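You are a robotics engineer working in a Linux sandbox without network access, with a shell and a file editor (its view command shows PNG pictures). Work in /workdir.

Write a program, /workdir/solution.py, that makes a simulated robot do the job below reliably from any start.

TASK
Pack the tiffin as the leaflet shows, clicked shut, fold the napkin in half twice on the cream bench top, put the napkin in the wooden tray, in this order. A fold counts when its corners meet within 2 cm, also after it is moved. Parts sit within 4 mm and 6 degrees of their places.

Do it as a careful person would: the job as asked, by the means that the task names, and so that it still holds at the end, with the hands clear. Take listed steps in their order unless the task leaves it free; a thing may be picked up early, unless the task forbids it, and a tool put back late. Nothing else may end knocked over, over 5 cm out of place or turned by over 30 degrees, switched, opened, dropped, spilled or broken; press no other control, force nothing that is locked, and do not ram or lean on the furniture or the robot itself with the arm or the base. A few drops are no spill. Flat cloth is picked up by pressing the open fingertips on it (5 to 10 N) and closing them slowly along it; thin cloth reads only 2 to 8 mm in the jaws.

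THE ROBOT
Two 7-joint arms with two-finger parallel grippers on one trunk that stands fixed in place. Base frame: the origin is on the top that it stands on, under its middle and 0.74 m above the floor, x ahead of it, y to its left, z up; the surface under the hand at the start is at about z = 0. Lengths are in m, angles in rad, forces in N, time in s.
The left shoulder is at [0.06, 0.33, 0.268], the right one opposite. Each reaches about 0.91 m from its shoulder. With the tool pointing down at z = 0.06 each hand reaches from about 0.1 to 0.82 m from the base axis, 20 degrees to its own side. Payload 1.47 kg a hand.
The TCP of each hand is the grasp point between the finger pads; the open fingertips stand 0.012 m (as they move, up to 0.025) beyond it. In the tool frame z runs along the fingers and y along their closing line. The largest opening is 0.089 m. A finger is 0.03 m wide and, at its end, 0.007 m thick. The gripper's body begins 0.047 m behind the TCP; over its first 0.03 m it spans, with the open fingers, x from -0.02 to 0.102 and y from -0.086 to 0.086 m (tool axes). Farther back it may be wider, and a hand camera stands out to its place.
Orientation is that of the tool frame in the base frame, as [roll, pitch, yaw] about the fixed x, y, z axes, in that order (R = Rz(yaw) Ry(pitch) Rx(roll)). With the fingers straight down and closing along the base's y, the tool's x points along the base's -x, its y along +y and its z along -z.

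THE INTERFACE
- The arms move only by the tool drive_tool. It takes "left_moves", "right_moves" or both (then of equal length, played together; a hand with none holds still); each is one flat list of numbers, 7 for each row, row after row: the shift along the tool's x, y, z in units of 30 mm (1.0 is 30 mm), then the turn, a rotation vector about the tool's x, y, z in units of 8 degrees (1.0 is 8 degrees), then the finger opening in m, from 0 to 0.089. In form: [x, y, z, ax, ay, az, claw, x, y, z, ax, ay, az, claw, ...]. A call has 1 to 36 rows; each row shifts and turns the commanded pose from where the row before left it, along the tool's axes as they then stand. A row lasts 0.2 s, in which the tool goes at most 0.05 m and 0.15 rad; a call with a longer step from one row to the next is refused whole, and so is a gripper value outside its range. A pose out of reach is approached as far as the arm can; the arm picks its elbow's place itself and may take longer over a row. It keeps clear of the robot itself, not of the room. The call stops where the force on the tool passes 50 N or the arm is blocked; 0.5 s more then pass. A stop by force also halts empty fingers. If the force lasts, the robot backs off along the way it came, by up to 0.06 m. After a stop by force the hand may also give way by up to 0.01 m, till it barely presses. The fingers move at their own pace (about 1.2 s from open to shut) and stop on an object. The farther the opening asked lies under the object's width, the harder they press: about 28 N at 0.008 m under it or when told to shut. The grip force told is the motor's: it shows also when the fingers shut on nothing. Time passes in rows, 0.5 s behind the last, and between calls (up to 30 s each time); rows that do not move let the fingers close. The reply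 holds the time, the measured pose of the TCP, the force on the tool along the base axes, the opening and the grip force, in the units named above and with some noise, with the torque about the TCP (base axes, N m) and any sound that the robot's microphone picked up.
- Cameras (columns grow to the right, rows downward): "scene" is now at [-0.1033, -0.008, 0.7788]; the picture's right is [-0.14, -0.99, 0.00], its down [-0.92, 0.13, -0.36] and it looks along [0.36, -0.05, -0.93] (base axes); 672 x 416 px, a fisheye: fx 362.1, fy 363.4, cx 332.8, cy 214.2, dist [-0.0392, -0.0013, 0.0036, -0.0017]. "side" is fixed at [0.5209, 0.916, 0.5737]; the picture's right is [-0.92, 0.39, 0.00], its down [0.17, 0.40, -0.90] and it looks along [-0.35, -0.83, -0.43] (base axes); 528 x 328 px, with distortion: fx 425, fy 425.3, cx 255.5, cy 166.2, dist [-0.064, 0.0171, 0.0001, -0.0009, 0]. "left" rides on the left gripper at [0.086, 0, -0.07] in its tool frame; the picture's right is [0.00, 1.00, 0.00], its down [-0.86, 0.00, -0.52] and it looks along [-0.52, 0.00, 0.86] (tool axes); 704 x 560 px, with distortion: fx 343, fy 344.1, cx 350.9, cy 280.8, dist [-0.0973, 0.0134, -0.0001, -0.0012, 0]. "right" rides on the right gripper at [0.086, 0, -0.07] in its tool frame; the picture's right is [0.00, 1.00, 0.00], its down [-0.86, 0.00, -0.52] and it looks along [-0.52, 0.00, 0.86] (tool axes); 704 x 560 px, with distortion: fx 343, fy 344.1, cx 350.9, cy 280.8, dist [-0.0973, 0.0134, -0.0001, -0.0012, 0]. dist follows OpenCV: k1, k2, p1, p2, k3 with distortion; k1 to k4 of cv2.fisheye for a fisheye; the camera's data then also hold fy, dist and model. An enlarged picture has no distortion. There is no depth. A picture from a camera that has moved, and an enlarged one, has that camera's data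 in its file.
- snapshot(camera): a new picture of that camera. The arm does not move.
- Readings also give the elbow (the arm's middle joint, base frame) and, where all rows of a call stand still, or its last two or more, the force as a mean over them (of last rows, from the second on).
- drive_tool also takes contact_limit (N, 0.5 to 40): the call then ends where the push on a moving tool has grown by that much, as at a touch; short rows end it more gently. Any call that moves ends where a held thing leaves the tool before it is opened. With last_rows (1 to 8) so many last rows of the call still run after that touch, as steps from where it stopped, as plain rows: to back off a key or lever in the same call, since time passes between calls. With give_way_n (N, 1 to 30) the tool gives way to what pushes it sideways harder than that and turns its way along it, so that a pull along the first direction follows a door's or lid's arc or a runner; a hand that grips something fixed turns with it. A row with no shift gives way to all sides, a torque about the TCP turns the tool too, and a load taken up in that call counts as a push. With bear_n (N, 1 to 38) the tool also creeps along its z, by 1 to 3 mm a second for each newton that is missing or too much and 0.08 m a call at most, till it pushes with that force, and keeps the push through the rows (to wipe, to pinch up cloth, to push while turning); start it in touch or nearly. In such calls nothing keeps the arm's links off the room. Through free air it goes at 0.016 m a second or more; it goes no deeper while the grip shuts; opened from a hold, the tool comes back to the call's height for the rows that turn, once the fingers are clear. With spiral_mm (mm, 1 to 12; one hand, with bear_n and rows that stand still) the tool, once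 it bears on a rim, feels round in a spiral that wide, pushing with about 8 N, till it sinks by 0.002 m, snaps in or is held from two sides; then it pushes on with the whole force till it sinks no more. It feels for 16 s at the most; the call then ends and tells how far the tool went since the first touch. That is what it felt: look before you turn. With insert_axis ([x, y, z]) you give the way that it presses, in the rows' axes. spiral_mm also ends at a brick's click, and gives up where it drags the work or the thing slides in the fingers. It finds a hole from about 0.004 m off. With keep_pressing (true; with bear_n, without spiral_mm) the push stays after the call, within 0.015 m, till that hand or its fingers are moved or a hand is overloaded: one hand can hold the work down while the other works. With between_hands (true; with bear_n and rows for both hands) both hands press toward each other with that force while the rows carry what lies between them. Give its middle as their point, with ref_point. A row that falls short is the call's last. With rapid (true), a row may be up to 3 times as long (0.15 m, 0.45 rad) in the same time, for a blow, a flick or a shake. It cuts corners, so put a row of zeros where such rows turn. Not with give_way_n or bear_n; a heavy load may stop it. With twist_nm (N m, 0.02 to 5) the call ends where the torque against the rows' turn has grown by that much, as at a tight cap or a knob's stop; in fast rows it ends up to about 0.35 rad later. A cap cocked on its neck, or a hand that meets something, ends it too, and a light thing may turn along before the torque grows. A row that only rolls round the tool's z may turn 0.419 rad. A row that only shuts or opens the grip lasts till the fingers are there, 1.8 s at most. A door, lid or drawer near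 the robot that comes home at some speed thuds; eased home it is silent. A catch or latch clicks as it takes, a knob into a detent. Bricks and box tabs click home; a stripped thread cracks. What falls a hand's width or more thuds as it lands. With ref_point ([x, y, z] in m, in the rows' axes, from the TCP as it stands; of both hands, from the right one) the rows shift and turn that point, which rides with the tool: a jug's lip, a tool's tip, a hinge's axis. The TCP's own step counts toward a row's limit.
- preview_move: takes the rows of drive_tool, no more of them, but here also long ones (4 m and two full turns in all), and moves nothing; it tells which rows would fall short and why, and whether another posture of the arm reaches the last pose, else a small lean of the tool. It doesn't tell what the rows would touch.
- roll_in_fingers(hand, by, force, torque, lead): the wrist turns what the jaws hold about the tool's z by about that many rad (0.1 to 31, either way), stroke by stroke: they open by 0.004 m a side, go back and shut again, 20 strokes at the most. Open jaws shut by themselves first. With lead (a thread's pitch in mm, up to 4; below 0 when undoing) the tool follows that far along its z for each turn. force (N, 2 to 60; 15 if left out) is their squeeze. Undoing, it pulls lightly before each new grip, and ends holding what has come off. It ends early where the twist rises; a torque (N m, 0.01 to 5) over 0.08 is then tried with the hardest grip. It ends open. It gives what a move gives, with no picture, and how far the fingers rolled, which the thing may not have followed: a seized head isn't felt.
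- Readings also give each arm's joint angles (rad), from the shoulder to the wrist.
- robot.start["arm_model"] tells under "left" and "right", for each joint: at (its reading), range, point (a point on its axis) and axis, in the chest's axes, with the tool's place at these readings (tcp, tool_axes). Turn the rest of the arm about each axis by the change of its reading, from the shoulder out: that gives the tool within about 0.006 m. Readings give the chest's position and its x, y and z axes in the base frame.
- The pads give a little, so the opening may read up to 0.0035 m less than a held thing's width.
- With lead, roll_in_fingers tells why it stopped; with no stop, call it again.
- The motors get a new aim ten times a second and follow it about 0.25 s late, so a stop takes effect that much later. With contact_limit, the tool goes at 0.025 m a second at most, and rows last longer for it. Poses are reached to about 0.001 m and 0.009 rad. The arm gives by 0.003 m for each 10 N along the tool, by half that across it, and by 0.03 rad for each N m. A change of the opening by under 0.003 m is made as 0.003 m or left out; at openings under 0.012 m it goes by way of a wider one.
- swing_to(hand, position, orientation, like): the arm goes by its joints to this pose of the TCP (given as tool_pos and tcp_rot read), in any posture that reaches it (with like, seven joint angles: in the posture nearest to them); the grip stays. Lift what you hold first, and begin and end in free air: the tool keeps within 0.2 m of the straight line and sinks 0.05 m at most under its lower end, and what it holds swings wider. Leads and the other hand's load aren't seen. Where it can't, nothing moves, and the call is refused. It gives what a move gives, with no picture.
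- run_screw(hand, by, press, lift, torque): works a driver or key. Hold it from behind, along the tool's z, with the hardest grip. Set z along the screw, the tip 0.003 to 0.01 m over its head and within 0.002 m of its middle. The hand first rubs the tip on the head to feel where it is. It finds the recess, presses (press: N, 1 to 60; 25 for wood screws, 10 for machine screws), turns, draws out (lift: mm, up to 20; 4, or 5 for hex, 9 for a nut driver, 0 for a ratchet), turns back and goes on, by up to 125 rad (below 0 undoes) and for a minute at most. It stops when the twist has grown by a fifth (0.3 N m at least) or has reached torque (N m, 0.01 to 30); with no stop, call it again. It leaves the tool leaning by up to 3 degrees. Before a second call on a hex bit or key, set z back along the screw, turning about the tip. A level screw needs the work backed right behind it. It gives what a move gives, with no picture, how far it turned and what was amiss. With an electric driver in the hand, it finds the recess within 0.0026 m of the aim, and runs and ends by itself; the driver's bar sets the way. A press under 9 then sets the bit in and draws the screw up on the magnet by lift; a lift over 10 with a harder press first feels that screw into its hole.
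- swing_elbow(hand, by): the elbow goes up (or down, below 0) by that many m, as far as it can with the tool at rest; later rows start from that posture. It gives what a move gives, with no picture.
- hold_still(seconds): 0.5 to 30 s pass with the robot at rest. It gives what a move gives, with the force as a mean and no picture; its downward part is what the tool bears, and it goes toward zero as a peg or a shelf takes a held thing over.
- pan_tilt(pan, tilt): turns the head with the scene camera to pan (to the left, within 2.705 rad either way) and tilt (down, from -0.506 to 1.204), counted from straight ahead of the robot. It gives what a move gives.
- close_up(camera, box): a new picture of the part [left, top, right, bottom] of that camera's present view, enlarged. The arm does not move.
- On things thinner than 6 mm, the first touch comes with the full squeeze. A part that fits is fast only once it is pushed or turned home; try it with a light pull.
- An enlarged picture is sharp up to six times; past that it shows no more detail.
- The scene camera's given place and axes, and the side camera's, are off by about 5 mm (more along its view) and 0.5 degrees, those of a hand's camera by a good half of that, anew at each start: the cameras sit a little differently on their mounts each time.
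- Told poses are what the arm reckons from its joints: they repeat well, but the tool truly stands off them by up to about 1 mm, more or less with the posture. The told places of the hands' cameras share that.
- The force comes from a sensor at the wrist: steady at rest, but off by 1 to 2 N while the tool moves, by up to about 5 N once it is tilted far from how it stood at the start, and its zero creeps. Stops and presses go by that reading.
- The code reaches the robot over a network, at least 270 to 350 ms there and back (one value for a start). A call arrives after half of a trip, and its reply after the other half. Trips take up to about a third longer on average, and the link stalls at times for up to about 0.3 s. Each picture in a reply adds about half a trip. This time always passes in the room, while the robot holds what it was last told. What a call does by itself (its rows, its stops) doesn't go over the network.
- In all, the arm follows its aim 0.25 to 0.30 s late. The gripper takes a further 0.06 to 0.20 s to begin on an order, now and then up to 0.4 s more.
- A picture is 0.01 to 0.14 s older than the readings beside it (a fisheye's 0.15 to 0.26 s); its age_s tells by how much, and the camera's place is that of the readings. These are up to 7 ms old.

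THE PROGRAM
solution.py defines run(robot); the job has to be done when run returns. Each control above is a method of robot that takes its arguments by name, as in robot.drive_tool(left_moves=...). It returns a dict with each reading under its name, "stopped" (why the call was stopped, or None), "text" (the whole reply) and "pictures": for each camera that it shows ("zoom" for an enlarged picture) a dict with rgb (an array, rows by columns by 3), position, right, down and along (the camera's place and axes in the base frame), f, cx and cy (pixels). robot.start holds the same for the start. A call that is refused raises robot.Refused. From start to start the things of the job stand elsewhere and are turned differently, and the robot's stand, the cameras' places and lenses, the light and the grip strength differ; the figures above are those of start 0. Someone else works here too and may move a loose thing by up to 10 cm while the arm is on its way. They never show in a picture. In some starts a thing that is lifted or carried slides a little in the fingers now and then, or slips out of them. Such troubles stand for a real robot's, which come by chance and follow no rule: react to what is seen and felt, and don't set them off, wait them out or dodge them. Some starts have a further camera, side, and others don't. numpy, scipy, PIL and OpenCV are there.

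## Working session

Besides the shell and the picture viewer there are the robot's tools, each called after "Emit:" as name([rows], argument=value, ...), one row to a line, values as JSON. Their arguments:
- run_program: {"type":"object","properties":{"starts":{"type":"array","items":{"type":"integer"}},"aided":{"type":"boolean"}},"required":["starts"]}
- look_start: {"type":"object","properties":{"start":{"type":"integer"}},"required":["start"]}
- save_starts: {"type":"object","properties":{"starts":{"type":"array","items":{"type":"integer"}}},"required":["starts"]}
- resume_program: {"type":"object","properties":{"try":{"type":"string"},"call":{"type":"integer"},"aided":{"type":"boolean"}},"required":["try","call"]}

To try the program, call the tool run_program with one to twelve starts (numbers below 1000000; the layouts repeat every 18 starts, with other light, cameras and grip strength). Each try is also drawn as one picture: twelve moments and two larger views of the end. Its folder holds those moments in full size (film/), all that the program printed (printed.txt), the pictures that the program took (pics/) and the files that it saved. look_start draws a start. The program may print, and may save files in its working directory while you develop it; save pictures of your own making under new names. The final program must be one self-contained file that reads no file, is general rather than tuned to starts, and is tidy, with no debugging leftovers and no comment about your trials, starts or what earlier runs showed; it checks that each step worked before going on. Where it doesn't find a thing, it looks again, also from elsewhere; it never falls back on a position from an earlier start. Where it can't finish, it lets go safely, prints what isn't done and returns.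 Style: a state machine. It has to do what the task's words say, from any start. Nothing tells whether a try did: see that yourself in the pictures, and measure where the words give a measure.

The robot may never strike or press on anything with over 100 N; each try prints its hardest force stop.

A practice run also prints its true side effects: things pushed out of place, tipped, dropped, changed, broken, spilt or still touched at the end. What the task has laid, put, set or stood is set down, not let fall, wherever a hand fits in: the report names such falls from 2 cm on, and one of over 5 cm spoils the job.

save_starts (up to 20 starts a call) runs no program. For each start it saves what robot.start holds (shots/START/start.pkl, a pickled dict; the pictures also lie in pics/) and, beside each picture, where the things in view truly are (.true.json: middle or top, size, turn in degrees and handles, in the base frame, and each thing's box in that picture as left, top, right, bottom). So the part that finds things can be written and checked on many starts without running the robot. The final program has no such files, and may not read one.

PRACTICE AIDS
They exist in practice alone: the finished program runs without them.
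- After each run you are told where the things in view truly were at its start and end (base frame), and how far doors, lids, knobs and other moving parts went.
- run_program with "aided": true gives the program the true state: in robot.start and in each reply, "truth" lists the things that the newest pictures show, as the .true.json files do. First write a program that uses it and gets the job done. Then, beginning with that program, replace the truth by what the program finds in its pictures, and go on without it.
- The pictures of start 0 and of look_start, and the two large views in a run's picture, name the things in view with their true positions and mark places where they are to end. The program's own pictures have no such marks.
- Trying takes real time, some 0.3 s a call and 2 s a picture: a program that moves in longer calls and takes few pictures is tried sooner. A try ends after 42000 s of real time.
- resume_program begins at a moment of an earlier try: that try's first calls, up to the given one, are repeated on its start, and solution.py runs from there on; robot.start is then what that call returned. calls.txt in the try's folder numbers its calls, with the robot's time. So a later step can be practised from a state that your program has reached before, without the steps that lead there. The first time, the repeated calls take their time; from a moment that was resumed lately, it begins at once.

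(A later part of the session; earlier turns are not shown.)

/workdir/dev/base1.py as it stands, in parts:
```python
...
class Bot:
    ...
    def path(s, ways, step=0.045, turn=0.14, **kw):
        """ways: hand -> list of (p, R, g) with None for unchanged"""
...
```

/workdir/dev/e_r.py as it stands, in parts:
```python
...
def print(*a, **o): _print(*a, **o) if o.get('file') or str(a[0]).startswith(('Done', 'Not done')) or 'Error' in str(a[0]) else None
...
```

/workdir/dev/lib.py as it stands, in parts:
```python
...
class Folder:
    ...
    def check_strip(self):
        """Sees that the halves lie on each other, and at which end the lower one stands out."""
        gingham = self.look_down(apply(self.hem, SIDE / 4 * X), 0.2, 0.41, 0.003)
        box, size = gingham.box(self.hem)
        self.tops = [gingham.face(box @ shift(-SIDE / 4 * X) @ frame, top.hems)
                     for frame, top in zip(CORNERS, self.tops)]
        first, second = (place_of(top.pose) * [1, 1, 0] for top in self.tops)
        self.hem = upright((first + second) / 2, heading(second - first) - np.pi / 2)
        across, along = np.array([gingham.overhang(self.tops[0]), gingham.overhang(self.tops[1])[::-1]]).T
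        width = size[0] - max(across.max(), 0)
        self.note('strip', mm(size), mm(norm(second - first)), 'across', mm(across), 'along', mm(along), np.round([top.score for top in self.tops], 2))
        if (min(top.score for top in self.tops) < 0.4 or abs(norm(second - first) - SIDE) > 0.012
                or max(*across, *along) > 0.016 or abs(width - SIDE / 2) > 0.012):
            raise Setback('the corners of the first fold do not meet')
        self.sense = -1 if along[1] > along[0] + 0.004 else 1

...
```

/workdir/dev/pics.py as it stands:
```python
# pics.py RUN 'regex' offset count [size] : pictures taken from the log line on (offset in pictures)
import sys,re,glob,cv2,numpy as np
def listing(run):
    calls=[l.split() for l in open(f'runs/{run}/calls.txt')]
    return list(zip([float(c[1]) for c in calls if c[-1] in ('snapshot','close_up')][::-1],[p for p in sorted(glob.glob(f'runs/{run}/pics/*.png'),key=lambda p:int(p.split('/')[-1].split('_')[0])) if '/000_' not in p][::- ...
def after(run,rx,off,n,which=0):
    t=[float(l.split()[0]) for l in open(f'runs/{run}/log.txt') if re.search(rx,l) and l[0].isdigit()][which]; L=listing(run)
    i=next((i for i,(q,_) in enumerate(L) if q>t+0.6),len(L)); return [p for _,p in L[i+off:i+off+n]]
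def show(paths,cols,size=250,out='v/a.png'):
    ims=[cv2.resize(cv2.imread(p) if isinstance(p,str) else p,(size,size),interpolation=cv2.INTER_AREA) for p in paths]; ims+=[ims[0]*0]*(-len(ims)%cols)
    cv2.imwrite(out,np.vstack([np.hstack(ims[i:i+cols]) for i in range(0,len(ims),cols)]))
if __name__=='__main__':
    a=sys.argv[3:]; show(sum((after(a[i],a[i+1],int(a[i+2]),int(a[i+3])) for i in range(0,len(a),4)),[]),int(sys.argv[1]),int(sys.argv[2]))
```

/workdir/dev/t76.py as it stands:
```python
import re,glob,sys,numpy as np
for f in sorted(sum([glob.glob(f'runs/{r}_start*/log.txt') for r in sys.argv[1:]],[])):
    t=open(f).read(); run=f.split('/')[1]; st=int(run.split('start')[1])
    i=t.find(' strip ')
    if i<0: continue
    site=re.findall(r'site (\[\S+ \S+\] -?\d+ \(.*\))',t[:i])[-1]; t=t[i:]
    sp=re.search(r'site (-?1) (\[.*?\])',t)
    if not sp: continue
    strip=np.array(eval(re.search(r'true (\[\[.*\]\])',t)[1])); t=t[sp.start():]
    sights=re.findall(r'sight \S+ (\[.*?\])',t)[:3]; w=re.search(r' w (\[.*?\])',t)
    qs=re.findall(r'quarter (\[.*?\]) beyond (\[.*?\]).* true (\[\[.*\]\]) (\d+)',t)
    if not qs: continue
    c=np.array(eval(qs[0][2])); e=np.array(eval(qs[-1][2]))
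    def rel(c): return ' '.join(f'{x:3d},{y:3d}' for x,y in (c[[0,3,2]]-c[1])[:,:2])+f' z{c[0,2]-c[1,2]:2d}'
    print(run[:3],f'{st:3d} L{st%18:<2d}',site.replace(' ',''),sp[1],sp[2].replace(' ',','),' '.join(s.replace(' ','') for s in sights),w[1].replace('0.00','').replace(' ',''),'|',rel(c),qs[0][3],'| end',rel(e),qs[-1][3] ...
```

Emit:
run_program(starts=[198,199,200,201,203,205,211,214,202,207,210,215], aided=true)

```text
start 198: the program ran to its end; ended at 1664 s after 538 calls; force stops 0; side effects: none; picture: runs/138_start198/film.png
truly, at the start (base frame, m): tiffin carrier middle [0.337, -0.1, 0.077], turned -47.0 degrees; yellow tin middle [0.459, 0.267, 0.029], turned -85.0 degrees; green tin middle [0.467, 0.115, 0.029], turned -90.0 degrees; red tin middle [0.35, 0.235, 0.029], turned -90.0 degrees; pickle pot middle [0.26, 0.272, 0.022], turned -90.0 degrees; steel cover middle [0.35, 0.115, 0.022], turned -90.0 degrees; tiffin spoon middle [0.209, 0.27, 0.066], turned -90.0 degrees; salt pot middle [0.26, 0.208, 0.027], turned -90.0 degrees; pickle lid middle [0.26, 0.145, 0.016], turned 90.0 degrees; carrying handle middle [0.113, 0.155, 0.007], turned -118.0 degrees; salt lid middle [0.26, 0.077, 0.016], turned 90.0 degrees; napkin middle [0.356, -0.279, 0.014], its own corners [[0.338, -0.331, 0.001], [0.257, -0.278, 0.03], [0.316, -0.133, 0.001], [0.498, -0.3, 0.0]], 40% lying open; cream bench top top [0.332, -0.175, 0.0], turned 90.0 degrees; napkin tray top [0.311, -0.555, 0.005], turned -101.0 degrees; leaflet middle [0.589, -0.278, 0.133], turned -95.0 degrees; yellow chopping board middle [0.352, 0.175, 0.023], turned -90.0 degrees
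truly, at the end (base frame, m): tiffin carrier middle [0.395, 0.404, 0.077], turned -42.0 degrees; yellow tin middle [0.459, 0.267, 0.029], turned -85.0 degrees; green tin middle [0.467, 0.115, 0.029], turned -90.0 degrees; red tin middle [0.35, 0.235, 0.029], turned -90.0 degrees; pickle pot middle [0.26, 0.272, 0.022], turned -90.0 degrees; steel cover middle [0.35, 0.115, 0.022], turned -90.0 degrees; tiffin spoon middle [0.209, 0.27, 0.066], turned -90.0 degrees; salt pot middle [0.26, 0.208, 0.027], turned -90.0 degrees; pickle lid middle [0.26, 0.145, 0.016], turned 90.0 degrees; carrying handle middle [0.113, 0.155, 0.007], turned -118.0 degrees; salt lid middle [0.26, 0.077, 0.016], turned 90.0 degrees; napkin middle [0.312, -0.576, 0.009], its own corners [[0.255, -0.489, 0.018], [0.273, -0.519, 0.017], [0.25, -0.494, 0.006], [0.248, -0.494, 0.008]], 26% lying open; cream bench top top [0.332, -0.175, 0.0], turned 90.0 degrees; napkin tray top [0.311, -0.555, 0.005], turned -101.0 degrees
Not done: folding the napkin, putting the napkin in the tray

start 199: the program ran to its end; ended at 1332 s after 453 calls; force stops 0; side effects: none; picture: runs/138_start199/film.png
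truly, at the start (base frame, m): tiffin carrier middle [0.271, 0.029, 0.077], turned -91.0 degrees; yellow tin middle [0.462, 0.327, 0.029], turned -92.0 degrees; green tin middle [0.457, 0.207, 0.029], turned -92.0 degrees; red tin middle [0.345, 0.332, 0.029], turned -92.0 degrees; pickle pot middle [0.256, 0.372, 0.022], turned -92.0 degrees; steel cover middle [0.336, 0.185, 0.022], turned 90.0 degrees; tiffin spoon middle [0.205, 0.372, 0.066], turned -92.0 degrees; salt pot middle [0.254, 0.308, 0.027], turned -92.0 degrees; pickle lid middle [0.251, 0.246, 0.016], turned 88.0 degrees; carrying handle middle [0.156, 0.197, 0.014], turned 128.0 degrees; salt lid middle [0.249, 0.178, 0.016], turned 88.0 degrees; napkin middle [0.356, -0.179, 0.014], its own corners [[0.338, -0.231, 0.001], [0.256, -0.178, 0.03], [0.315, -0.033, 0.001], [0.506, -0.215, 0.003]], 41% lying open; cream bench top top [0.332, -0.075, 0.0], turned 90.0 degrees; napkin tray top [0.317, -0.454, 0.005], turned -84.0 degrees; leaflet middle [0.603, -0.175, 0.133], turned -87.0 degrees; yellow chopping board middle [0.344, 0.272, 0.023], turned -92.0 degrees
truly, at the end (base frame, m): tiffin carrier middle [0.246, -0.082, 0.077], turned -164.0 degrees; yellow tin middle [0.462, 0.327, 0.029], turned -92.0 degrees; green tin middle [0.457, 0.207, 0.029], turned -92.0 degrees; red tin middle [0.345, 0.332, 0.029], turned -92.0 degrees; pickle pot middle [0.256, 0.372, 0.022], turned -92.0 degrees; steel cover middle [0.336, 0.185, 0.022], turned 90.0 degrees; tiffin spoon middle [0.205, 0.372, 0.066], turned -92.0 degrees; salt pot middle [0.254, 0.308, 0.027], turned -92.0 degrees; pickle lid middle [0.251, 0.246, 0.016], turned 88.0 degrees; carrying handle middle [0.156, 0.197, 0.014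], turned 128.0 degrees; salt lid middle [0.249, 0.178, 0.016], turned 88.0 degrees; napkin middle [0.28, -0.097, 0.022], its own corners [[0.148, -0.196, 0.001], [0.293, -0.011, 0.001], [0.441, -0.182, 0.002], [0.274, -0.042, 0.005]], 27% lying open; cream bench top top [0.332, -0.075, 0.0], turned 90.0 degrees; napkin tray top [0.317, -0.454, 0.005], turned -84.0 degrees
Not done: folding the napkin, putting the napkin in the tray

start 200: the program ran to its end; ended at 1195 s after 376 calls; force stops 0; side effects: none; picture: runs/138_start200/film.png
truly, at the start (base frame, m): tiffin carrier middle [0.328, 0.181, 0.077], turned -31.0 degrees; yellow tin middle [0.467, 0.535, 0.029], turned -90.0 degrees; green tin middle [0.467, 0.415, 0.029], turned -90.0 degrees; red tin middle [0.35, 0.535, 0.029], turned -90.0 degrees; pickle pot middle [0.26, 0.572, 0.022], turned -90.0 degrees; steel cover middle [0.35, 0.415, 0.022], turned -90.0 degrees; tiffin spoon middle [0.209, 0.57, 0.066], turned -90.0 degrees; salt pot middle [0.26, 0.508, 0.027], turned -90.0 degrees; pickle lid middle [0.26, 0.445, 0.016], turned 90.0 degrees; carrying handle middle [0.17, 0.498, 0.015], turned 160.0 degrees; salt lid middle [0.26, 0.377, 0.016], turned 90.0 degrees; napkin middle [0.355, 0.018, 0.015], its own corners [[0.338, -0.032, 0.001], [0.257, 0.022, 0.03], [0.318, 0.166, 0.009], [0.483, -0.007, 0.001]], 41% lying open; cream bench top top [0.332, 0.125, 0.0], turned 90.0 degrees; napkin tray top [0.319, -0.227, 0.005], turned -88.0 degrees; leaflet middle [0.598, 0.008, 0.133], turned -87.0 degrees; red tape gun middle [0.241, 0.939, 0.029], turned 10.0 degrees
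truly, at the end (base frame, m): tiffin carrier middle [0.4, 0.708, 0.077], turned -29.0 degrees; yellow tin middle [0.467, 0.535, 0.029], turned -90.0 degrees; green tin middle [0.467, 0.415, 0.029], turned -90.0 degrees; red tin middle [0.35, 0.535, 0.029], turned -90.0 degrees; pickle pot middle [0.26, 0.572, 0.022], turned -90.0 degrees; steel cover middle [0.35, 0.415, 0.022], turned -90.0 degrees; tiffin spoon middle [0.209, 0.57, 0.066], turned -90.0 degrees; salt pot middle [0.26, 0.508, 0.027], turned -90.0 degrees; pickle lid middle [0.26, 0.445, 0.016], turned 90.0 degrees; carrying handle middle [0.17, 0.498, 0.015], turned 160.0 degrees; salt lid middle [0.26, 0.377, 0.016], turned 90.0 degrees; napkin middle [0.329, -0.22, 0.008], its own corners [[0.274, -0.153, 0.021], [0.272, -0.138, 0.01], [0.261, -0.141, 0.011], [0.263, -0.143, 0.009]], 26% lying open; cream bench top top [0.332, 0.125, 0.0], turned 90.0 degrees; napkin tray top [0.319, -0.227, 0.005], turned -88.0 degrees
Done.

start 201: the program ran to its end; ended at 1361 s after 448 calls; force stops 0; side effects: none; picture: runs/138_start201/film.png
truly, at the start (base frame, m): tiffin carrier middle [0.334, 0.198, 0.077], turned -71.0 degrees; yellow tin middle [0.467, 0.535, 0.029], turned -90.0 degrees; green tin middle [0.467, 0.415, 0.029], turned -90.0 degrees; red tin middle [0.35, 0.535, 0.029], turned -90.0 degrees; pickle pot middle [0.26, 0.572, 0.022], turned -90.0 degrees; steel cover middle [0.35, 0.415, 0.022], turned -90.0 degrees; tiffin spoon middle [0.209, 0.57, 0.066], turned -90.0 degrees; salt pot middle [0.26, 0.508, 0.027], turned -90.0 degrees; pickle lid middle [0.26, 0.445, 0.016], turned 90.0 degrees; carrying handle middle [0.138, 0.514, 0.007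], turned -94.0 degrees; salt lid middle [0.26, 0.377, 0.016], turned 90.0 degrees; napkin middle [0.355, 0.02, 0.015], its own corners [[0.338, -0.031, 0.001], [0.256, 0.022, 0.03], [0.313, 0.161, 0.019], [0.499, -0.002, 0.0]], 39% lying open; cream bench top top [0.332, 0.125, 0.0], turned 90.0 degrees; napkin tray top [0.329, -0.225, 0.005], turned -90.0 degrees; leaflet middle [0.591, 0.012, 0.133], turned -92.0 degrees; red tape gun middle [0.241, 0.939, 0.029], turned 10.0 degrees
truly, at the end (base frame, m): tiffin carrier middle [0.385, 0.717, 0.077], turned -70.0 degrees; yellow tin middle [0.467, 0.535, 0.029], turned -90.0 degrees; green tin middle [0.467, 0.415, 0.029], turned -90.0 degrees; red tin middle [0.35, 0.535, 0.029], turned -90.0 degrees; pickle pot middle [0.26, 0.572, 0.022], turned -90.0 degrees; steel cover middle [0.35, 0.415, 0.022], turned -90.0 degrees; tiffin spoon middle [0.209, 0.57, 0.066], turned -90.0 degrees; salt pot middle [0.26, 0.508, 0.027], turned -90.0 degrees; pickle lid middle [0.26, 0.445, 0.016], turned 90.0 degrees; carrying handle middle [0.138, 0.514, 0.007], turned -94.0 degrees; salt lid middle [0.26, 0.377, 0.016], turned 90.0 degrees; napkin middle [0.3, 0.007, 0.009], its own corners [[0.179, 0.074, 0.001], [0.237, 0.05, 0.003], [0.4, 0.117, 0.004], [0.437, -0.022, 0.002]], 37% lying open; cream bench top top [0.332, 0.125, 0.0], turned 90.0 degrees; napkin tray top [0.329, -0.225, 0.005], turned -90.0 degrees
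Not done: folding the napkin, putting the napkin in the tray

start 203: the program ran to its end; ended at 1554 s after 456 calls; force stops 0; side effects: none; picture: runs/138_start203/film.png
truly, at the start (base frame, m): tiffin carrier middle [0.271, 0.188, 0.077], turned -104.0 degrees; yellow tin middle [0.459, 0.515, 0.029], turned -94.0 degrees; green tin middle [0.451, 0.395, 0.029], turned -94.0 degrees; red tin middle [0.343, 0.523, 0.029], turned -94.0 degrees; pickle pot middle [0.256, 0.566, 0.022], turned -94.0 degrees; steel cover middle [0.334, 0.403, 0.022], turned -94.0 degrees; tiffin spoon middle [0.205, 0.568, 0.066], turned -94.0 degrees; salt pot middle [0.251, 0.502, 0.027], turned -94.0 degrees; pickle lid middle [0.247, 0.439, 0.016], turned 86.0 degrees; carrying handle middle [0.153, 0.507, 0.014], turned 143.0 degrees; salt lid middle [0.242, 0.372, 0.016], turned 86.0 degrees; napkin middle [0.356, 0.02, 0.014], its own corners [[0.338, -0.031, 0.001], [0.256, 0.022, 0.03], [0.314, 0.165, 0.01], [0.506, -0.016, 0.003]], 42% lying open; cream bench top top [0.332, 0.125, 0.0], turned 90.0 degrees; napkin tray top [0.326, -0.224, 0.005], turned -88.0 degrees; leaflet middle [0.615, 0.078, 0.133], turned -91.0 degrees; wooden tray middle [0.326, -0.224, 0.011], turned -88.0 degrees
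truly, at the end (base frame, m): tiffin carrier middle [0.395, 0.699, 0.077], turned -47.0 degrees; yellow tin middle [0.459, 0.515, 0.029], turned -94.0 degrees; green tin middle [0.451, 0.395, 0.029], turned -94.0 degrees; red tin middle [0.343, 0.523, 0.029], turned -94.0 degrees; pickle pot middle [0.256, 0.566, 0.022], turned -94.0 degrees; steel cover middle [0.334, 0.403, 0.022], turned -94.0 degrees; tiffin spoon middle [0.205, 0.568, 0.066], turned -94.0 degrees; salt pot middle [0.251, 0.502, 0.027], turned -94.0 degrees; pickle lid middle [0.247, 0.439, 0.016], turned 86.0 degrees; carrying handle middle [0.153, 0.507, 0.014], turned 143.0 degrees; salt lid middle [0.242, 0.372, 0.016], turned 86.0 degrees; napkin middle [0.307, 0.021, 0.003], its own corners [[0.155, -0.055, 0.001], [0.448, -0.027, 0.016], [0.464, -0.046, 0.005], [0.179, -0.023, 0.001]], 50% lying open; cream bench top top [0.332, 0.125, 0.0], turned 90.0 degrees; napkin tray top [0.326, -0.224, 0.005], turned -88.0 degrees
Not done: folding the napkin, putting the napkin in the tray

start 205: the program ran to its end; ended at 883 s after 299 calls; force stops 0; side effects: none; picture: runs/138_start205/film.png
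truly, at the start (base frame, m): tiffin carrier middle [0.37, 0.217, 0.077], turned 174.0 degrees; yellow tin middle [0.467, 0.535, 0.029], turned -90.0 degrees; green tin middle [0.466, 0.392, 0.029], turned 170.0 degrees; red tin middle [0.35, 0.535, 0.029], turned -90.0 degrees; pickle pot middle [0.26, 0.572, 0.022], turned -90.0 degrees; steel cover middle [0.35, 0.415, 0.022], turned -90.0 degrees; tiffin spoon middle [0.209, 0.57, 0.066], turned -90.0 degrees; salt pot middle [0.26, 0.508, 0.027], turned -90.0 degrees; pickle lid middle [0.26, 0.445, 0.016], turned 90.0 degrees; carrying handle middle [0.105, 0.463, 0.007], turned -61.0 degrees; salt lid middle [0.236, 0.345, 0.014], turned 68.0 degrees; napkin middle [0.356, 0.021, 0.014], its own corners [[0.338, -0.031, 0.001], [0.256, 0.022, 0.03], [0.315, 0.167, 0.002], [0.502, -0.007, 0.0]], 41% lying open; cream bench top top [0.332, 0.125, 0.0], turned 90.0 degrees; napkin tray top [0.332, -0.259, 0.005], turned -90.0 degrees; leaflet middle [0.598, 0.064, 0.133], turned -93.0 degrees; red tape gun middle [0.241, 0.939, 0.029], turned 10.0 degrees
truly, at the end (base frame, m): tiffin carrier middle [0.393, 0.761, 0.077], turned 172.0 degrees; yellow tin middle [0.467, 0.535, 0.029], turned -90.0 degrees; green tin middle [0.466, 0.392, 0.029], turned 170.0 degrees; red tin middle [0.35, 0.535, 0.029], turned -90.0 degrees; pickle pot middle [0.26, 0.572, 0.022], turned -90.0 degrees; steel cover middle [0.35, 0.415, 0.022], turned -90.0 degrees; tiffin spoon middle [0.209, 0.57, 0.066], turned -90.0 degrees; salt pot middle [0.26, 0.508, 0.027], turned -90.0 degrees; pickle lid middle [0.26, 0.445, 0.016], turned 90.0 degrees; carrying handle middle [0.105, 0.463, 0.007], turned -61.0 degrees; salt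 lid middle [0.236, 0.345, 0.014], turned 68.0 degrees; napkin middle [0.335, -0.269, 0.008], its own corners [[0.265, -0.201, 0.012], [0.289, -0.213, 0.009], [0.267, -0.192, 0.014], [0.265, -0.2, 0.008]], 26% lying open; cream bench top top [0.332, 0.125, 0.0], turned 90.0 degrees; napkin tray top [0.332, -0.259, 0.005], turned -90.0 degrees
Done.

start 211: the program ran to its end; ended at 912 s after 306 calls; force stops 0; side effects: none; picture: runs/138_start211/film.png
truly, at the start (base frame, m): tiffin carrier middle [0.367, 0.217, 0.077], turned 0.0 degrees; yellow tin middle [0.464, 0.558, 0.029], turned 98.0 degrees; green tin middle [0.467, 0.415, 0.029], turned -90.0 degrees; red tin middle [0.35, 0.535, 0.029], turned -90.0 degrees; pickle pot middle [0.26, 0.572, 0.022], turned -90.0 degrees; steel cover middle [0.35, 0.415, 0.022], turned -90.0 degrees; tiffin spoon middle [0.209, 0.57, 0.066], turned -90.0 degrees; salt pot middle [0.26, 0.508, 0.027], turned -90.0 degrees; pickle lid middle [0.26, 0.445, 0.016], turned 90.0 degrees; carrying handle middle [0.14, 0.552, 0.007], turned 66.0 degrees; salt lid middle [0.26, 0.377, 0.016], turned 90.0 degrees; napkin middle [0.355, 0.021, 0.014], its own corners [[0.338, -0.031, 0.001], [0.256, 0.022, 0.03], [0.316, 0.165, 0.001], [0.506, -0.015, 0.002]], 41% lying open; cream bench top top [0.332, 0.125, 0.0], turned 90.0 degrees; napkin tray top [0.316, -0.258, 0.005], turned -91.0 degrees; leaflet middle [0.601, 0.049, 0.133], turned -88.0 degrees; wooden tray middle [0.316, -0.258, 0.011], turned -91.0 degrees
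truly, at the end (base frame, m): tiffin carrier middle [0.402, 0.707, 0.077], turned -26.0 degrees; yellow tin middle [0.464, 0.558, 0.029], turned 98.0 degrees; green tin middle [0.467, 0.415, 0.029], turned -90.0 degrees; red tin middle [0.35, 0.535, 0.029], turned -90.0 degrees; pickle pot middle [0.26, 0.572, 0.022], turned -90.0 degrees; steel cover middle [0.35, 0.415, 0.022], turned -90.0 degrees; tiffin spoon middle [0.209, 0.57, 0.066], turned -90.0 degrees; salt pot middle [0.26, 0.508, 0.027], turned -90.0 degrees; pickle lid middle [0.26, 0.445, 0.016], turned 90.0 degrees; carrying handle middle [0.14, 0.552, 0.007], turned 66.0 degrees; salt lid middle [0.26, 0.377, 0.016], turned 90.0 degrees; napkin middle [0.318, -0.257, 0.008], its own corners [[0.251, -0.182, 0.012], [0.247, -0.193, 0.02], [0.249, -0.181, 0.017], [0.246, -0.185, 0.012]], 26% lying open; cream bench top top [0.332, 0.125, 0.0], turned 90.0 degrees; napkin tray top [0.316, -0.258, 0.005], turned -91.0 degrees
Done.

start 214: the program ran to its end; ended at 2003 s after 564 calls; force stops 0; side effects: none; picture: runs/138_start214/film.png
truly, at the start (base frame, m): tiffin carrier middle [0.352, 0.184, 0.077], turned -24.0 degrees; yellow tin middle [0.467, 0.535, 0.029], turned -90.0 degrees; green tin middle [0.467, 0.415, 0.029], turned -90.0 degrees; red tin middle [0.35, 0.535, 0.029], turned -90.0 degrees; pickle pot middle [0.276, 0.585, 0.022], turned 1.0 degrees; steel cover middle [0.35, 0.415, 0.022], turned -90.0 degrees; tiffin spoon middle [0.209, 0.57, 0.066], turned -90.0 degrees; salt pot middle [0.26, 0.508, 0.027], turned -90.0 degrees; pickle lid middle [0.225, 0.435, 0.016], turned -177.0 degrees; carrying handle middle [0.158, 0.536, 0.012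], turned 72.0 degrees; salt lid middle [0.26, 0.377, 0.016], turned 90.0 degrees; napkin middle [0.355, 0.02, 0.015], its own corners [[0.338, -0.032, 0.001], [0.256, 0.022, 0.03], [0.313, 0.16, 0.013], [0.473, 0.014, 0.001]], 39% lying open; cream bench top top [0.332, 0.125, 0.0], turned 90.0 degrees; napkin tray top [0.32, -0.253, 0.005], turned -92.0 degrees; leaflet middle [0.578, 0.036, 0.133], turned -92.0 degrees; red tape gun middle [0.241, 0.939, 0.029], turned 10.0 degrees
truly, at the end (base frame, m): tiffin carrier middle [0.396, 0.718, 0.077], turned -37.0 degrees; yellow tin middle [0.467, 0.535, 0.029], turned -90.0 degrees; green tin middle [0.467, 0.415, 0.029], turned -90.0 degrees; red tin middle [0.35, 0.535, 0.029], turned -90.0 degrees; pickle pot middle [0.276, 0.585, 0.022], turned 1.0 degrees; steel cover middle [0.35, 0.415, 0.022], turned -90.0 degrees; tiffin spoon middle [0.209, 0.57, 0.066], turned -90.0 degrees; salt pot middle [0.26, 0.508, 0.027], turned -90.0 degrees; pickle lid middle [0.225, 0.435, 0.016], turned -177.0 degrees; carrying handle middle [0.158, 0.536, 0.012], turned 72.0 degrees; salt lid middle [0.26, 0.377, 0.016], turned 90.0 degrees; napkin middle [0.293, 0.015, 0.007], its own corners [[0.164, 0.013, 0.001], [0.138, -0.074, 0.001], [0.439, -0.096, 0.001], [0.43, 0.032, 0.012]], 54% lying open; cream bench top top [0.332, 0.125, 0.0], turned 90.0 degrees; napkin tray top [0.32, -0.253, 0.005], turned -92.0 degrees
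Not done: folding the napkin, putting the napkin in the tray

start 202: the program ran to its end; ended at 1086 s after 518 calls; force stops 0; side effects: none; picture: runs/138_start202/film.png
truly, at the start (base frame, m): tiffin carrier middle [0.328, 0.012, 0.077], turned 55.0 degrees; yellow tin middle [0.467, 0.335, 0.029], turned -90.0 degrees; green tin middle [0.467, 0.215, 0.029], turned -90.0 degrees; red tin middle [0.35, 0.335, 0.029], turned -90.0 degrees; pickle pot middle [0.26, 0.372, 0.022], turned -90.0 degrees; steel cover middle [0.35, 0.215, 0.022], turned -90.0 degrees; tiffin spoon middle [0.209, 0.37, 0.066], turned -90.0 degrees; salt pot middle [0.26, 0.308, 0.027], turned -90.0 degrees; pickle lid middle [0.26, 0.245, 0.016], turned 90.0 degrees; carrying handle middle [0.113, 0.197, 0.007], turned -28.0 degrees; salt lid middle [0.26, 0.177, 0.016], turned 90.0 degrees; napkin middle [0.356, -0.179, 0.015], its own corners [[0.338, -0.231, 0.001], [0.256, -0.178, 0.03], [0.315, -0.034, 0.006], [0.497, -0.199, 0.0]], 40% lying open; cream bench top top [0.332, -0.075, 0.0], turned 90.0 degrees; napkin tray top [0.312, -0.454, 0.005], turned -92.0 degrees; yellow chopping board middle [0.352, 0.275, 0.023], turned -90.0 degrees; leaflet middle [0.592, -0.15, 0.133], turned -95.0 degrees
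truly, at the end (base frame, m): tiffin carrier middle [0.411, 0.335, 0.086], turned -180.0 degrees; yellow tin middle [0.421, 0.314, 0.034], turned 34.0 degrees; green tin middle [0.422, 0.314, 0.07], turned 31.0 degrees; red tin middle [0.422, 0.314, 0.106], turned 30.0 degrees; pickle pot middle [0.422, 0.314, 0.103], turned 4.0 degrees; steel cover middle [0.423, 0.314, 0.135], turned 30.0 degrees; tiffin spoon middle [0.285, 0.289, 0.011], turned -169.0 degrees; salt pot middle [0.421, 0.392, 0.031], turned 31.0 degrees; pickle lid middle [0.422, 0.314, 0.112], turned 151.0 degrees; carrying handle middle [0.422, 0.313, 0.173], turned -180.0 degrees; salt lid middle [0.421, 0.392, 0.046], turned 151.0 degrees; napkin middle [0.356, -0.179, 0.014], its own corners [[0.338, -0.231, 0.001], [0.256, -0.178, 0.03], [0.313, -0.035, 0.001], [0.497, -0.199, 0.0]], 40% lying open; cream bench top top [0.332, -0.075, 0.0], turned 90.0 degrees; napkin tray top [0.312, -0.454, 0.005], turned -92.0 degrees
Not done: packing the tiffin, folding the napkin, putting the napkin in the tray

start 207: the program ran to its end; ended at 2213 s after 869 calls; force stops 0; side effects: none; picture: runs/138_start207/film.png
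truly, at the start (base frame, m): tiffin carrier middle [0.364, 0.214, 0.077], turned -26.0 degrees; yellow tin middle [0.469, 0.535, 0.029], turned -92.0 degrees; green tin middle [0.465, 0.415, 0.029], turned -92.0 degrees; red tin middle [0.341, 0.537, 0.029], turned 170.0 degrees; pickle pot middle [0.263, 0.578, 0.022], turned -92.0 degrees; steel cover middle [0.347, 0.408, 0.022], turned -96.0 degrees; tiffin spoon middle [0.212, 0.578, 0.066], turned -92.0 degrees; salt pot middle [0.261, 0.514, 0.027], turned -92.0 degrees; pickle lid middle [0.249, 0.455, 0.016], turned -157.0 degrees; carrying handle middle [0.094, 0.494, 0.007], turned -125.0 degrees; salt lid middle [0.257, 0.383, 0.016], turned 88.0 degrees; napkin middle [0.355, 0.021, 0.014], its own corners [[0.338, -0.031, 0.001], [0.256, 0.022, 0.03], [0.311, 0.161, 0.015], [0.498, 0.001, 0.0]], 40% lying open; cream bench top top [0.332, 0.125, 0.0], turned 90.0 degrees; napkin tray top [0.308, -0.254, 0.005], turned -102.0 degrees; leaflet middle [0.586, 0.006, 0.133], turned -89.0 degrees; red tape gun middle [0.241, 0.939, 0.029], turned 10.0 degrees
truly, at the end (base frame, m): tiffin carrier middle [0.412, 0.537, 0.086], turned 178.0 degrees; yellow tin middle [0.422, 0.516, 0.034], turned 154.0 degrees; green tin middle [0.421, 0.515, 0.07], turned 117.0 degrees; red tin middle [0.422, 0.514, 0.106], turned 20.0 degrees; pickle pot middle [0.423, 0.516, 0.102], turned 117.0 degrees; steel cover middle [0.423, 0.515, 0.135], turned 112.0 degrees; tiffin spoon middle [0.268, -0.014, 0.003], turned -163.0 degrees; salt pot middle [0.424, 0.593, 0.031], turned 101.0 degrees; pickle lid middle [0.423, 0.516, 0.112], turned 66.0 degrees; carrying handle middle [0.422, 0.515, 0.173], turned -2.0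 degrees; salt lid middle [0.424, 0.593, 0.046], turned -123.0 degrees; napkin middle [0.357, 0.023, 0.012], its own corners [[0.341, -0.03, 0.001], [0.269, -0.016, 0.003], [0.325, 0.179, 0.001], [0.498, 0.001, 0.0]], 42% lying open; cream bench top top [0.332, 0.125, 0.0], turned 90.0 degrees; napkin tray top [0.308, -0.254, 0.005], turned -102.0 degrees
Not done: packing the tiffin, folding the napkin, putting the napkin in the tray

start 210: the program ran to its end; ended at 1465 s after 646 calls; force stops 0; side effects: none; picture: runs/138_start210/film.png
truly, at the start (base frame, m): tiffin carrier middle [0.382, 0.0, 0.077], turned 0.0 degrees; yellow tin middle [0.467, 0.335, 0.029], turned -90.0 degrees; green tin middle [0.467, 0.215, 0.029], turned -90.0 degrees; red tin middle [0.35, 0.335, 0.029], turned -90.0 degrees; pickle pot middle [0.266, 0.383, 0.022], turned 99.0 degrees; steel cover middle [0.35, 0.215, 0.022], turned -90.0 degrees; tiffin spoon middle [0.209, 0.37, 0.066], turned -90.0 degrees; salt pot middle [0.24, 0.308, 0.027], turned -13.0 degrees; pickle lid middle [0.26, 0.245, 0.016], turned 90.0 degrees; carrying handle middle [0.142, 0.204, 0.011], turned -7.0 degrees; salt lid middle [0.26, 0.177, 0.016], turned 90.0 degrees; napkin middle [0.356, -0.179, 0.014], its own corners [[0.338, -0.231, 0.001], [0.256, -0.178, 0.03], [0.315, -0.035, 0.001], [0.507, -0.215, 0.002]], 41% lying open; cream bench top top [0.332, -0.075, 0.0], turned 90.0 degrees; napkin tray top [0.326, -0.447, 0.005], turned -89.0 degrees; yellow chopping board middle [0.352, 0.275, 0.023], turned -90.0 degrees; leaflet middle [0.593, -0.118, 0.133], turned -84.0 degrees
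truly, at the end (base frame, m): tiffin carrier middle [0.41, 0.337, 0.086], turned 180.0 degrees; yellow tin middle [0.42, 0.313, 0.034], turned 59.0 degrees; green tin middle [0.42, 0.314, 0.07], turned 60.0 degrees; red tin middle [0.42, 0.315, 0.106], turned 73.0 degrees; pickle pot middle [0.421, 0.315, 0.102], turned -111.0 degrees; steel cover middle [0.421, 0.316, 0.135], turned 60.0 degrees; tiffin spoon middle [0.352, 0.315, 0.066], turned -90.0 degrees; salt pot middle [0.42, 0.392, 0.031], turned 138.0 degrees; pickle lid middle [0.421, 0.315, 0.112], turned -134.0 degrees; carrying handle middle [0.421, 0.315, 0.173], turned -180.0 degrees; salt lid middle [0.42, 0.392, 0.046], turned -139.0 degrees; napkin middle [0.322, -0.446, 0.007], its own corners [[0.251, -0.381, 0.016], [0.245, -0.378, 0.006], [0.244, -0.374, 0.007], [0.246, -0.375, 0.012]], 26% lying open; cream bench top top [0.332, -0.075, 0.0], turned 90.0 degrees; napkin tray top [0.326, -0.447, 0.005], turned -89.0 degrees
Done.

start 215: the program ran to its end; ended at 1493 s after 685 calls; force stops 0; side effects: none; picture: runs/138_start215/film.png
truly, at the start (base frame, m): tiffin carrier middle [0.309, 0.25, 0.077], turned -102.0 degrees; yellow tin middle [0.417, 0.585, 0.029], turned -90.0 degrees; green tin middle [0.417, 0.465, 0.029], turned -90.0 degrees; red tin middle [0.307, 0.613, 0.029], turned 103.0 degrees; pickle pot middle [0.21, 0.622, 0.022], turned -90.0 degrees; steel cover middle [0.307, 0.505, 0.022], turned -91.0 degrees; tiffin spoon middle [0.159, 0.62, 0.066], turned -90.0 degrees; salt pot middle [0.206, 0.509, 0.027], turned -4.0 degrees; pickle lid middle [0.295, 0.403, 0.016], turned 152.0 degrees; carrying handle middle [0.098, 0.454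, 0.012], turned -44.0 degrees; salt lid middle [0.21, 0.427, 0.016], turned 90.0 degrees; napkin middle [0.306, 0.07, 0.015], its own corners [[0.288, 0.019, 0.001], [0.206, 0.072, 0.03], [0.262, 0.203, 0.031], [0.458, 0.036, 0.003]], 39% lying open; cream bench top top [0.282, 0.175, 0.0], turned 90.0 degrees; napkin tray top [0.264, -0.183, 0.005], turned -85.0 degrees; leaflet middle [0.555, 0.062, 0.133], turned -91.0 degrees; wooden tray middle [0.264, -0.183, 0.011], turned -85.0 degrees
truly, at the end (base frame, m): tiffin carrier middle [0.362, 0.586, 0.086], turned -179.0 degrees; yellow tin middle [0.372, 0.563, 0.034], turned -146.0 degrees; green tin middle [0.373, 0.563, 0.07], turned -148.0 degrees; red tin middle [0.373, 0.564, 0.106], turned 47.0 degrees; pickle pot middle [0.372, 0.564, 0.102], turned -149.0 degrees; steel cover middle [0.372, 0.565, 0.135], turned -150.0 degrees; tiffin spoon middle [0.304, 0.564, 0.066], turned -89.0 degrees; salt pot middle [0.373, 0.642, 0.031], turned 118.0 degrees; pickle lid middle [0.372, 0.564, 0.112], turned 92.0 degrees; carrying handle middle [0.373, 0.564, 0.173], turned 0.0 degrees; salt lid middle [0.373, 0.642, 0.046], turned 121.0 degrees; napkin middle [0.273, -0.178, 0.008], its own corners [[0.206, -0.112, 0.016], [0.202, -0.105, 0.006], [0.197, -0.103, 0.007], [0.203, -0.101, 0.013]], 27% lying open; cream bench top top [0.282, 0.175, 0.0], turned 90.0 degrees; napkin tray top [0.264, -0.183, 0.005], turned -85.0 degrees
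Done.
```

```bash
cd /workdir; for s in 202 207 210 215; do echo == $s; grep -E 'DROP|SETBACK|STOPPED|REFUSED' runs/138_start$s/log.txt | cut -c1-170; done
```

```text
== 202
236 DROP green tin row 4/26 from 18 to [455, 147, 29] foot -2 tilt 15 hand [466, 82, 69]
236 SETBACK pack it slipped out of the fingers
578 SETBACK pack the pickle pot is no longer where it was
1036 DROP spoon row 1/5 from 58 to [285, 289, 11] foot 2 tilt 85 hand [285, 338, 122]
1036 SETBACK pack it slipped out of the fingers
1086 SETBACK pack there is no clear way for the arm
1086 SETBACK pack there is no clear way for the arm
1086 SETBACK pack there is no clear way for the arm
1086 SETBACK pack there is no clear way for the arm
1086 SETBACK pack there is no clear way for the arm
1086 SETBACK pack there is no clear way for the arm
1086 SETBACK pack there is no clear way for the arm
1086 SETBACK pack there is no clear way for the arm
1086 SETBACK pack there is no clear way for the arm
== 207
154 DROP yellow tin row 3/33 from 58 to [451, 488, 44] foot 3 tilt 28 hand [437, 437, 108]
154 SETBACK pack it slipped out of the fingers
807 DROP spoon row 1/5 from 60 to [286, 484, 14] foot 9 tilt 90 hand [289, 545, 123]
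807 SETBACK pack it slipped out of the fingers
STOPPED 475 drive_tool stopped in row 1 (right hand): the held thing left the tool; the commanded pose is now the measured one [([421, 439, 559], [1.0, 0.0, 0.0]), ([379,
924 SETBACK pack it slipped out of the fingers
STOPPED 504 drive_tool stopped in row 2 (right hand): the held thing left the tool; the commanded pose is now the measured one [([420, 440, 560], [1.0, 0.0, 0.0]), ([392,
998 SETBACK pack it slipped out of the fingers
1021 SETBACK pack the fingers did not get the spoon
STOPPED 531 swing_to stopped (right hand): the held thing left the tool; the commanded pose is now the measured one [([420, 440, 560], [2.0, 0.0, 0.0]), ([349, 22, 162], 
1054 SETBACK pack it slipped out of the fingers
1284 SETBACK pack the spoon is not to be seen
1508 SETBACK pack the spoon is not to be seen
1765 SETBACK pack the spoon is not to be seen
2001 SETBACK pack the spoon is not to be seen
2210 SETBACK pack the spoon is not to be seen
== 210
219 SETBACK pack the green tin is no longer where it was
329 DROP red tin row 9/30 from 18 to [471, 262, 29] foot 9 tilt 0 hand [482, 225, 69]
329 SETBACK pack it slipped out of the fingers
921 DROP spoon row 2/5 from 58 to [305, 278, 14] foot 9 tilt 90 hand [305, 330, 122]
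921 SETBACK pack it slipped out of the fingers
REFUSED swing_to was refused: it found no way there; nothing moved [194, -33, 173] [ 0.61 -0.33  0.34  2.63  0.99  0.87  0.73] from [300, 55, 174] [ 0.5  -0.52  0.59  2.7
== 215
166 SETBACK pack the yellow tin is no longer where it was
395 SETBACK pack the salt pot does not sit in its place
476 SETBACK pack the arm cannot bring the salt lid there
644 DROP cover row 11/26 from 115 to [340, 384, 20] foot 1 tilt 8 hand [341, 384, 182]
644 SETBACK pack it slipped out of the fingers
909 DROP spoon row 0/5 from 61 to [287, 738, 5] foot 0 tilt 90 hand [216, 600, 124]
909 SETBACK pack it slipped out of the fingers
REFUSED swing_to was refused: it found no way there; nothing moved [448, 664, 358] [-0.96 -0.39  0.14  2.51 -0.83  0.01 -1.12] from [548, 295, 374] [-0.35 -0.31  0.02  2.
REFUSED swing_to was refused: it found no way there; nothing moved [345, 163, 521] [ 0.28 -0.95 -0.21  2.43 -2.16 -0.55 -0.11] from [184, 105, 278] [ 0.69 -0.4   0.18  2.
```

```bash
cd /workdir && for s in 198 200 201 203 205 211 214; do echo == $s; awk '/forced/{p=1} p' runs/138_start$s/log.txt | grep -E 'SETBACK| strip | quarter |covered|rough| pair |STOPPED' | sed -E 's/ true .*\]\]//; s/^[0-9]+ //; s/SETBACK //; s/, /,/g; s/the corners of the //; s/covered //' | cut -c1-90 | tr '\n' ';'; echo; done; python3 dev/t76.py 138 | cut -c1-200
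```

```text
== 198
check_second_fold forced;[163,162,121];rough;[143,181,101];rough;[164,163,114];rough;[102,179,71];rough;[105,196,67];rough;[158,204,96];rough;[143,306,85];rough;[238,274,220];pair 281 -2 [ 0.81  0.79  0.87 -0.14];[250,298,238];rough;[219,306,188];pair 291 -14 [0.84 0.85 0.51 0.39];[250,301,245];rough;[249,301,244];pair 295 3 [0.8  0.84 0.87 0.87];strip [152,304] 301 across [0,0] along [1,-1] [0.76 0.81];quarter [155,154] beyond [-2,-15] top [155,154] 0.23 [285,-139] 39;quarter [155,155] beyond [1,-14] top [154,155] 0.27 [300,-282] 39;quarter [155,156] beyond [5,14] top [150,142] 0.11 [315,-577] 36;check_tray second fold do not meet;first_fold the napkin does not come to lie flat;first_fold the napkin does not come to lie flat;first_fold the napkin does not come to lie flat;first_fold the napkin does not come to lie flat;first_fold the napkin does not come to lie flat;first_fold the napkin does not come to lie flat;first_fold the napkin does not come to lie flat;first_fold the napkin does not come to lie flat;first_fold the napkin does not come to lie flat;first_fold the napkin does not come to lie flat;
== 200
check_second_fold forced;[274,191,190];[275,161,226];rough;[283,271,206];rough;[212,304,148];rough;[201,297,128];[184,342,116];pair 291 31 [ 0.76  0.86  0.   -0.03];[248,300,245];pair 300 -2 [0.8  0.77 0.84 0.87];strip [153,307] 304 across [-2,-1] along [6,-2] [0.9 0.8];quarter [154,153] beyond [-1,9] top [154,144] 0.61 [245,20] 23;quarter [153,154] beyond [2,9] top [150,145] 0.62 [248,37] 23;quarter [153,156] beyond [3,7] top [151,149] 0.69 [332,-223] 20;
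== 201
check_second_fold forced;[283,173,215];rough;[192,348,117];rough;[248,294,232];pair 298 115 [0.79 0.8  0.78 0.85];strip [149,305] 298 across [-2,-2] along [8,-3] [0.64 0.78];quarter [168,155] beyond [4,4] top [164,151] 0.52 [267,27] 54;check_second_fold second fold do not meet;[124,159,98];[143,174,123];rough;[236,214,183];rough;[187,290,143];rough;[170,286,115];first_fold the napkin no longer lies as it did;[171,285,115];first_fold the napkin no longer lies as it did;first_fold the napkin no longer lies as it did;first_fold the napkin no longer lies as it did;first_fold the napkin does not come to lie flat;first_fold the napkin does not come to lie flat;first_fold the napkin does not come to lie flat;first_fold the napkin does not come to lie flat;first_fold the napkin does not come to lie flat;first_fold the napkin does not come to lie flat;
== 203
check_second_fold forced;STOPPED 160 drive_tool stopped in row 9 (right hand): the held thing left the tool; the co;[129,209,100];rough;[203,278,132];rough;[203,330,125];rough;[244,292,211];rough;[241,304,228];rough;[267,300,204];pair 301 -34 [0.83 0.86 0.53 0.24];[249,301,241];rough;[232,304,226];rough;[239,309,169];rough;[202,328,174];[203,324,175];rough;[246,303,240];pair 301 0 [0.8  0.87 0.69 0.87];strip [153,309] 303 across [-2,0] along [5,0] [0.39 0.83];check_first_fold first fold do not meet;pair 308 1 [0.78 0.84 0.33 0.01];first_fold the napkin does not come to lie flat;pair 307 0 [0.78 0.85 0.37 0.01];first_fold the napkin does not come to lie flat;pair 308 1 [0.78 0.84 0.41 0.01];first_fold the napkin does not come to lie flat;pair 308 1 [0.79 0.85 0.34 0.01];first_fold the napkin does not come to lie flat;pair 308 1 [0.78 0.85 0.41 0.01];first_fold the napkin does not come to lie flat;pair 308 0 [0.78 0.85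 0.43 0.01];first_fold the napkin does not come to lie flat;pair 308 1 [0.78 0.85 0.36 0.01];first_fold the napkin does not come to lie flat;pair 308 0 [0.78 0.85 0.36 0.01];first_fold the napkin does not come to lie flat;pair 308 1 [0.78 0.85 0.36 0.01];first_fold the napkin does not come to lie flat;pair 308 0 [0.78 0.85 0.43 0.01];first_fold the napkin does not come to lie flat;
== 205
check_second_fold forced;[199,265,167];[200,275,171];[252,297,246];rough;[260,303,250];pair 302 -3 [0.84 0.87 0.79 0.88];strip [154,307] 303 across [0,-1] along [4,0] [0.57 0.85];quarter [150,155] beyond [-2,4] top [150,151] 0.81 [263,0] 32;quarter [150,155] beyond [1,5] top [149,150] 0.84 [269,6] 31;quarter [153,154] beyond [2,4] top [151,150] 0.76 [339,-265] 31;
== 211
check_second_fold forced;[153,226,108];rough;[178,295,143];pair 299 31 [0.85 0.84 0.   0.  ];[251,301,249];pair 301 0 [0.79 0.88 0.83 0.9 ];strip [152,307] 306 across [-1,-2] along [2,1] [0.71 0.81];quarter [152,152] beyond [8,-1] top [144,152] 0.85 [290,12] 15;quarter [153,151] beyond [11,1] top [142,150] 0.84 [271,12] 15;quarter [156,153] beyond [11,0] top [145,153] 0.84 [327,-284] 14;quarter [154,153] beyond [11,0] top [143,153] 0.82 [321,-260] 14;
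== 214

138 198 L0  [305,-234]-90(-1,-1) 1 [0.2,0.2] [-6,-1] [0,-3] [6,-7] [88,32] |   0,  3  -8,  4  -1,  1 z 7 10 | end -27,-23 -21,-29 -21,-27 z 1 36
138 200 L2  [275,-69]-90(-1,-1) 1 [0.2,0.2] [-1,-5] [1,-2] [-7,3] [36,36] |  -6, -5  -8, -4  -6, -3 z 8 11 | end  15,  4   6, -8   5,-10 z11 20
138 201 L3  [305,-61]-90(-1,-1) 1 [0.2,0.2] [1,-3] [-2,-1] [-8,0] [35,32] |   0,  2  -5, -4  -4, -4 z11 12 | end  11, 14  49, 23  31,  7 z 9 54
138 203 L5  [305,-63]-90(-1,-1) 1 [0.2,0.2] [0,-5] [0,-1] [-9,6] [36,32] |  -4, -8  -9, -8  -8, -3 z 9 14 | end  -4, -8  -9, -8  -8, -3 z 9 14
138 205 L7  [275,-86]-100(-1,-1) 1 [0.2,0.2] [2,-3] [1,-2] [-7,2] [27,3] |  -4,  2 -10, -2  -6, -6 z12 14 | end -11,-25 -12,-25 -20,-23 z 3 31
138 210 L12 [305,-228]-80(1,-1) 1 [0.2,0.2] [0,-4] [1,-2] [-2,2] [35,99] |  -2,  7  -8,  1  -7, -2 z11 15 | end   3,  6  -3,  1  -4, -1 z10 13
138 211 L13 [290,-77]-100(-1,-1) 1 [0.2,0.2] [-3,-1] [2,-2] [4,8] [4,79] |  -3,  3 -16,  4  -5, -2 z11 18 | end -11,  4  -8, -1 -12,  2 z-8 14
138 215 L17 [275,-22]-80(1,1) 1 [0.2,0.2] [-1,-5] [0,-2] [2,-1] [32,32] |  -2,  3 -11, -3  -6, -8 z 9 14 | end   7,  4  -4,  0  -2, -5 z10 16
```

```bash
cd /workdir && grep -vE 'STATE|^[0-9]+ (w|lean|site|check|find)' runs/138_start214/log.txt | sed -E 's/, /,/g' | cut -c1-150 | head -70; python3 - <<'E'
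import sys; sys.path.insert(0,'dev')
from pics import *
L=listing('138_start214'); t=[float(l.split()[0]) for l in open('runs/138_start214/log.txt') if 'STATE first_fold' in l][0]
print(next(i for i,(q,_) in enumerate(L) if q>t), len(L))
E
```

```text
10 survey [0.28,0.71,0.39]
10 carrier 0.24
26 carrier 0.67
31 carrier 0.75
40 draw left [-14,40,0] -15 16
49 SETBACK uncover the carrier is no longer where it was
52 carrier 0.6
56 carrier 0.64
66 draw left [-33,30,0] -15 16
80 grip 0.0101
87 carrier 0.69
92 carrier 0.76
114 mount [1,6] [1,4,-2,-2,2,-11] [0.76,0.72,0.67]
135 mount [0,2] [0,1,4,2,-3,-12] [0.8,0.75,0.77]
169 room -5 43 0
169 slide left [-52,19,0] 0
189 slid to [1,0,-1] [ 1.2 -0.2  3.7] [312,80,0]
216 sight 0.86 [2,-1]
216 sight 0.59 [-3,-1]
251 hang 0.1263
268 rough
329 hang 0.1159
346 covered [247,251,242]
346 room 43 67 2
370 sight 0.88 [0,0]
370 sight 0.88 [-1,1]
405 hang 0.1034
424 covered [250,298,238]
424 pair 297 2 [0.78 0.8  0.84 0.68]
470 sight 0.87 [-1,3]
470 sight 0.51 [2,0]
496 hang 0.1221
514 strip [151,297] 288 across [4,-2] along [-4,-1] [0.3  0.84] true [[4,131,1],[-1,144,1],[42,-47,4],[21,-141,1]]
514 SETBACK check_first_fold the corners of the first fold do not meet
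516 rough
581 hang 0.1432
600 covered [158,320,109]
600 rough
655 hang 0.1306
672 covered [214,265,149]
672 room 51 51 0
672 rough
730 hang 0.142
751 covered [149,302,91]
751 rough
806 hang 0.143
823 covered [185,293,112]
823 rough
882 hang 0.1429
904 covered [120,298,87]
904 room 40 59 0
904 rough
958 hang 0.1382
982 covered [97,296,65]
982 rough
1036 hang 0.1434
1057 covered [75,313,56]
1057 rough
1111 hang 0.1428
1133 covered [77,301,54]
1133 room 45 56 0
1133 rough
1192 hang 0.1215
1212 covered [119,282,89]
1212 rough
1275 hang 0.143
1292 covered [219,287,164]
1292 rough
1346 SETBACK first_fold the fingers closed on no cloth
1372 covered [207,291,160]
20 73
```

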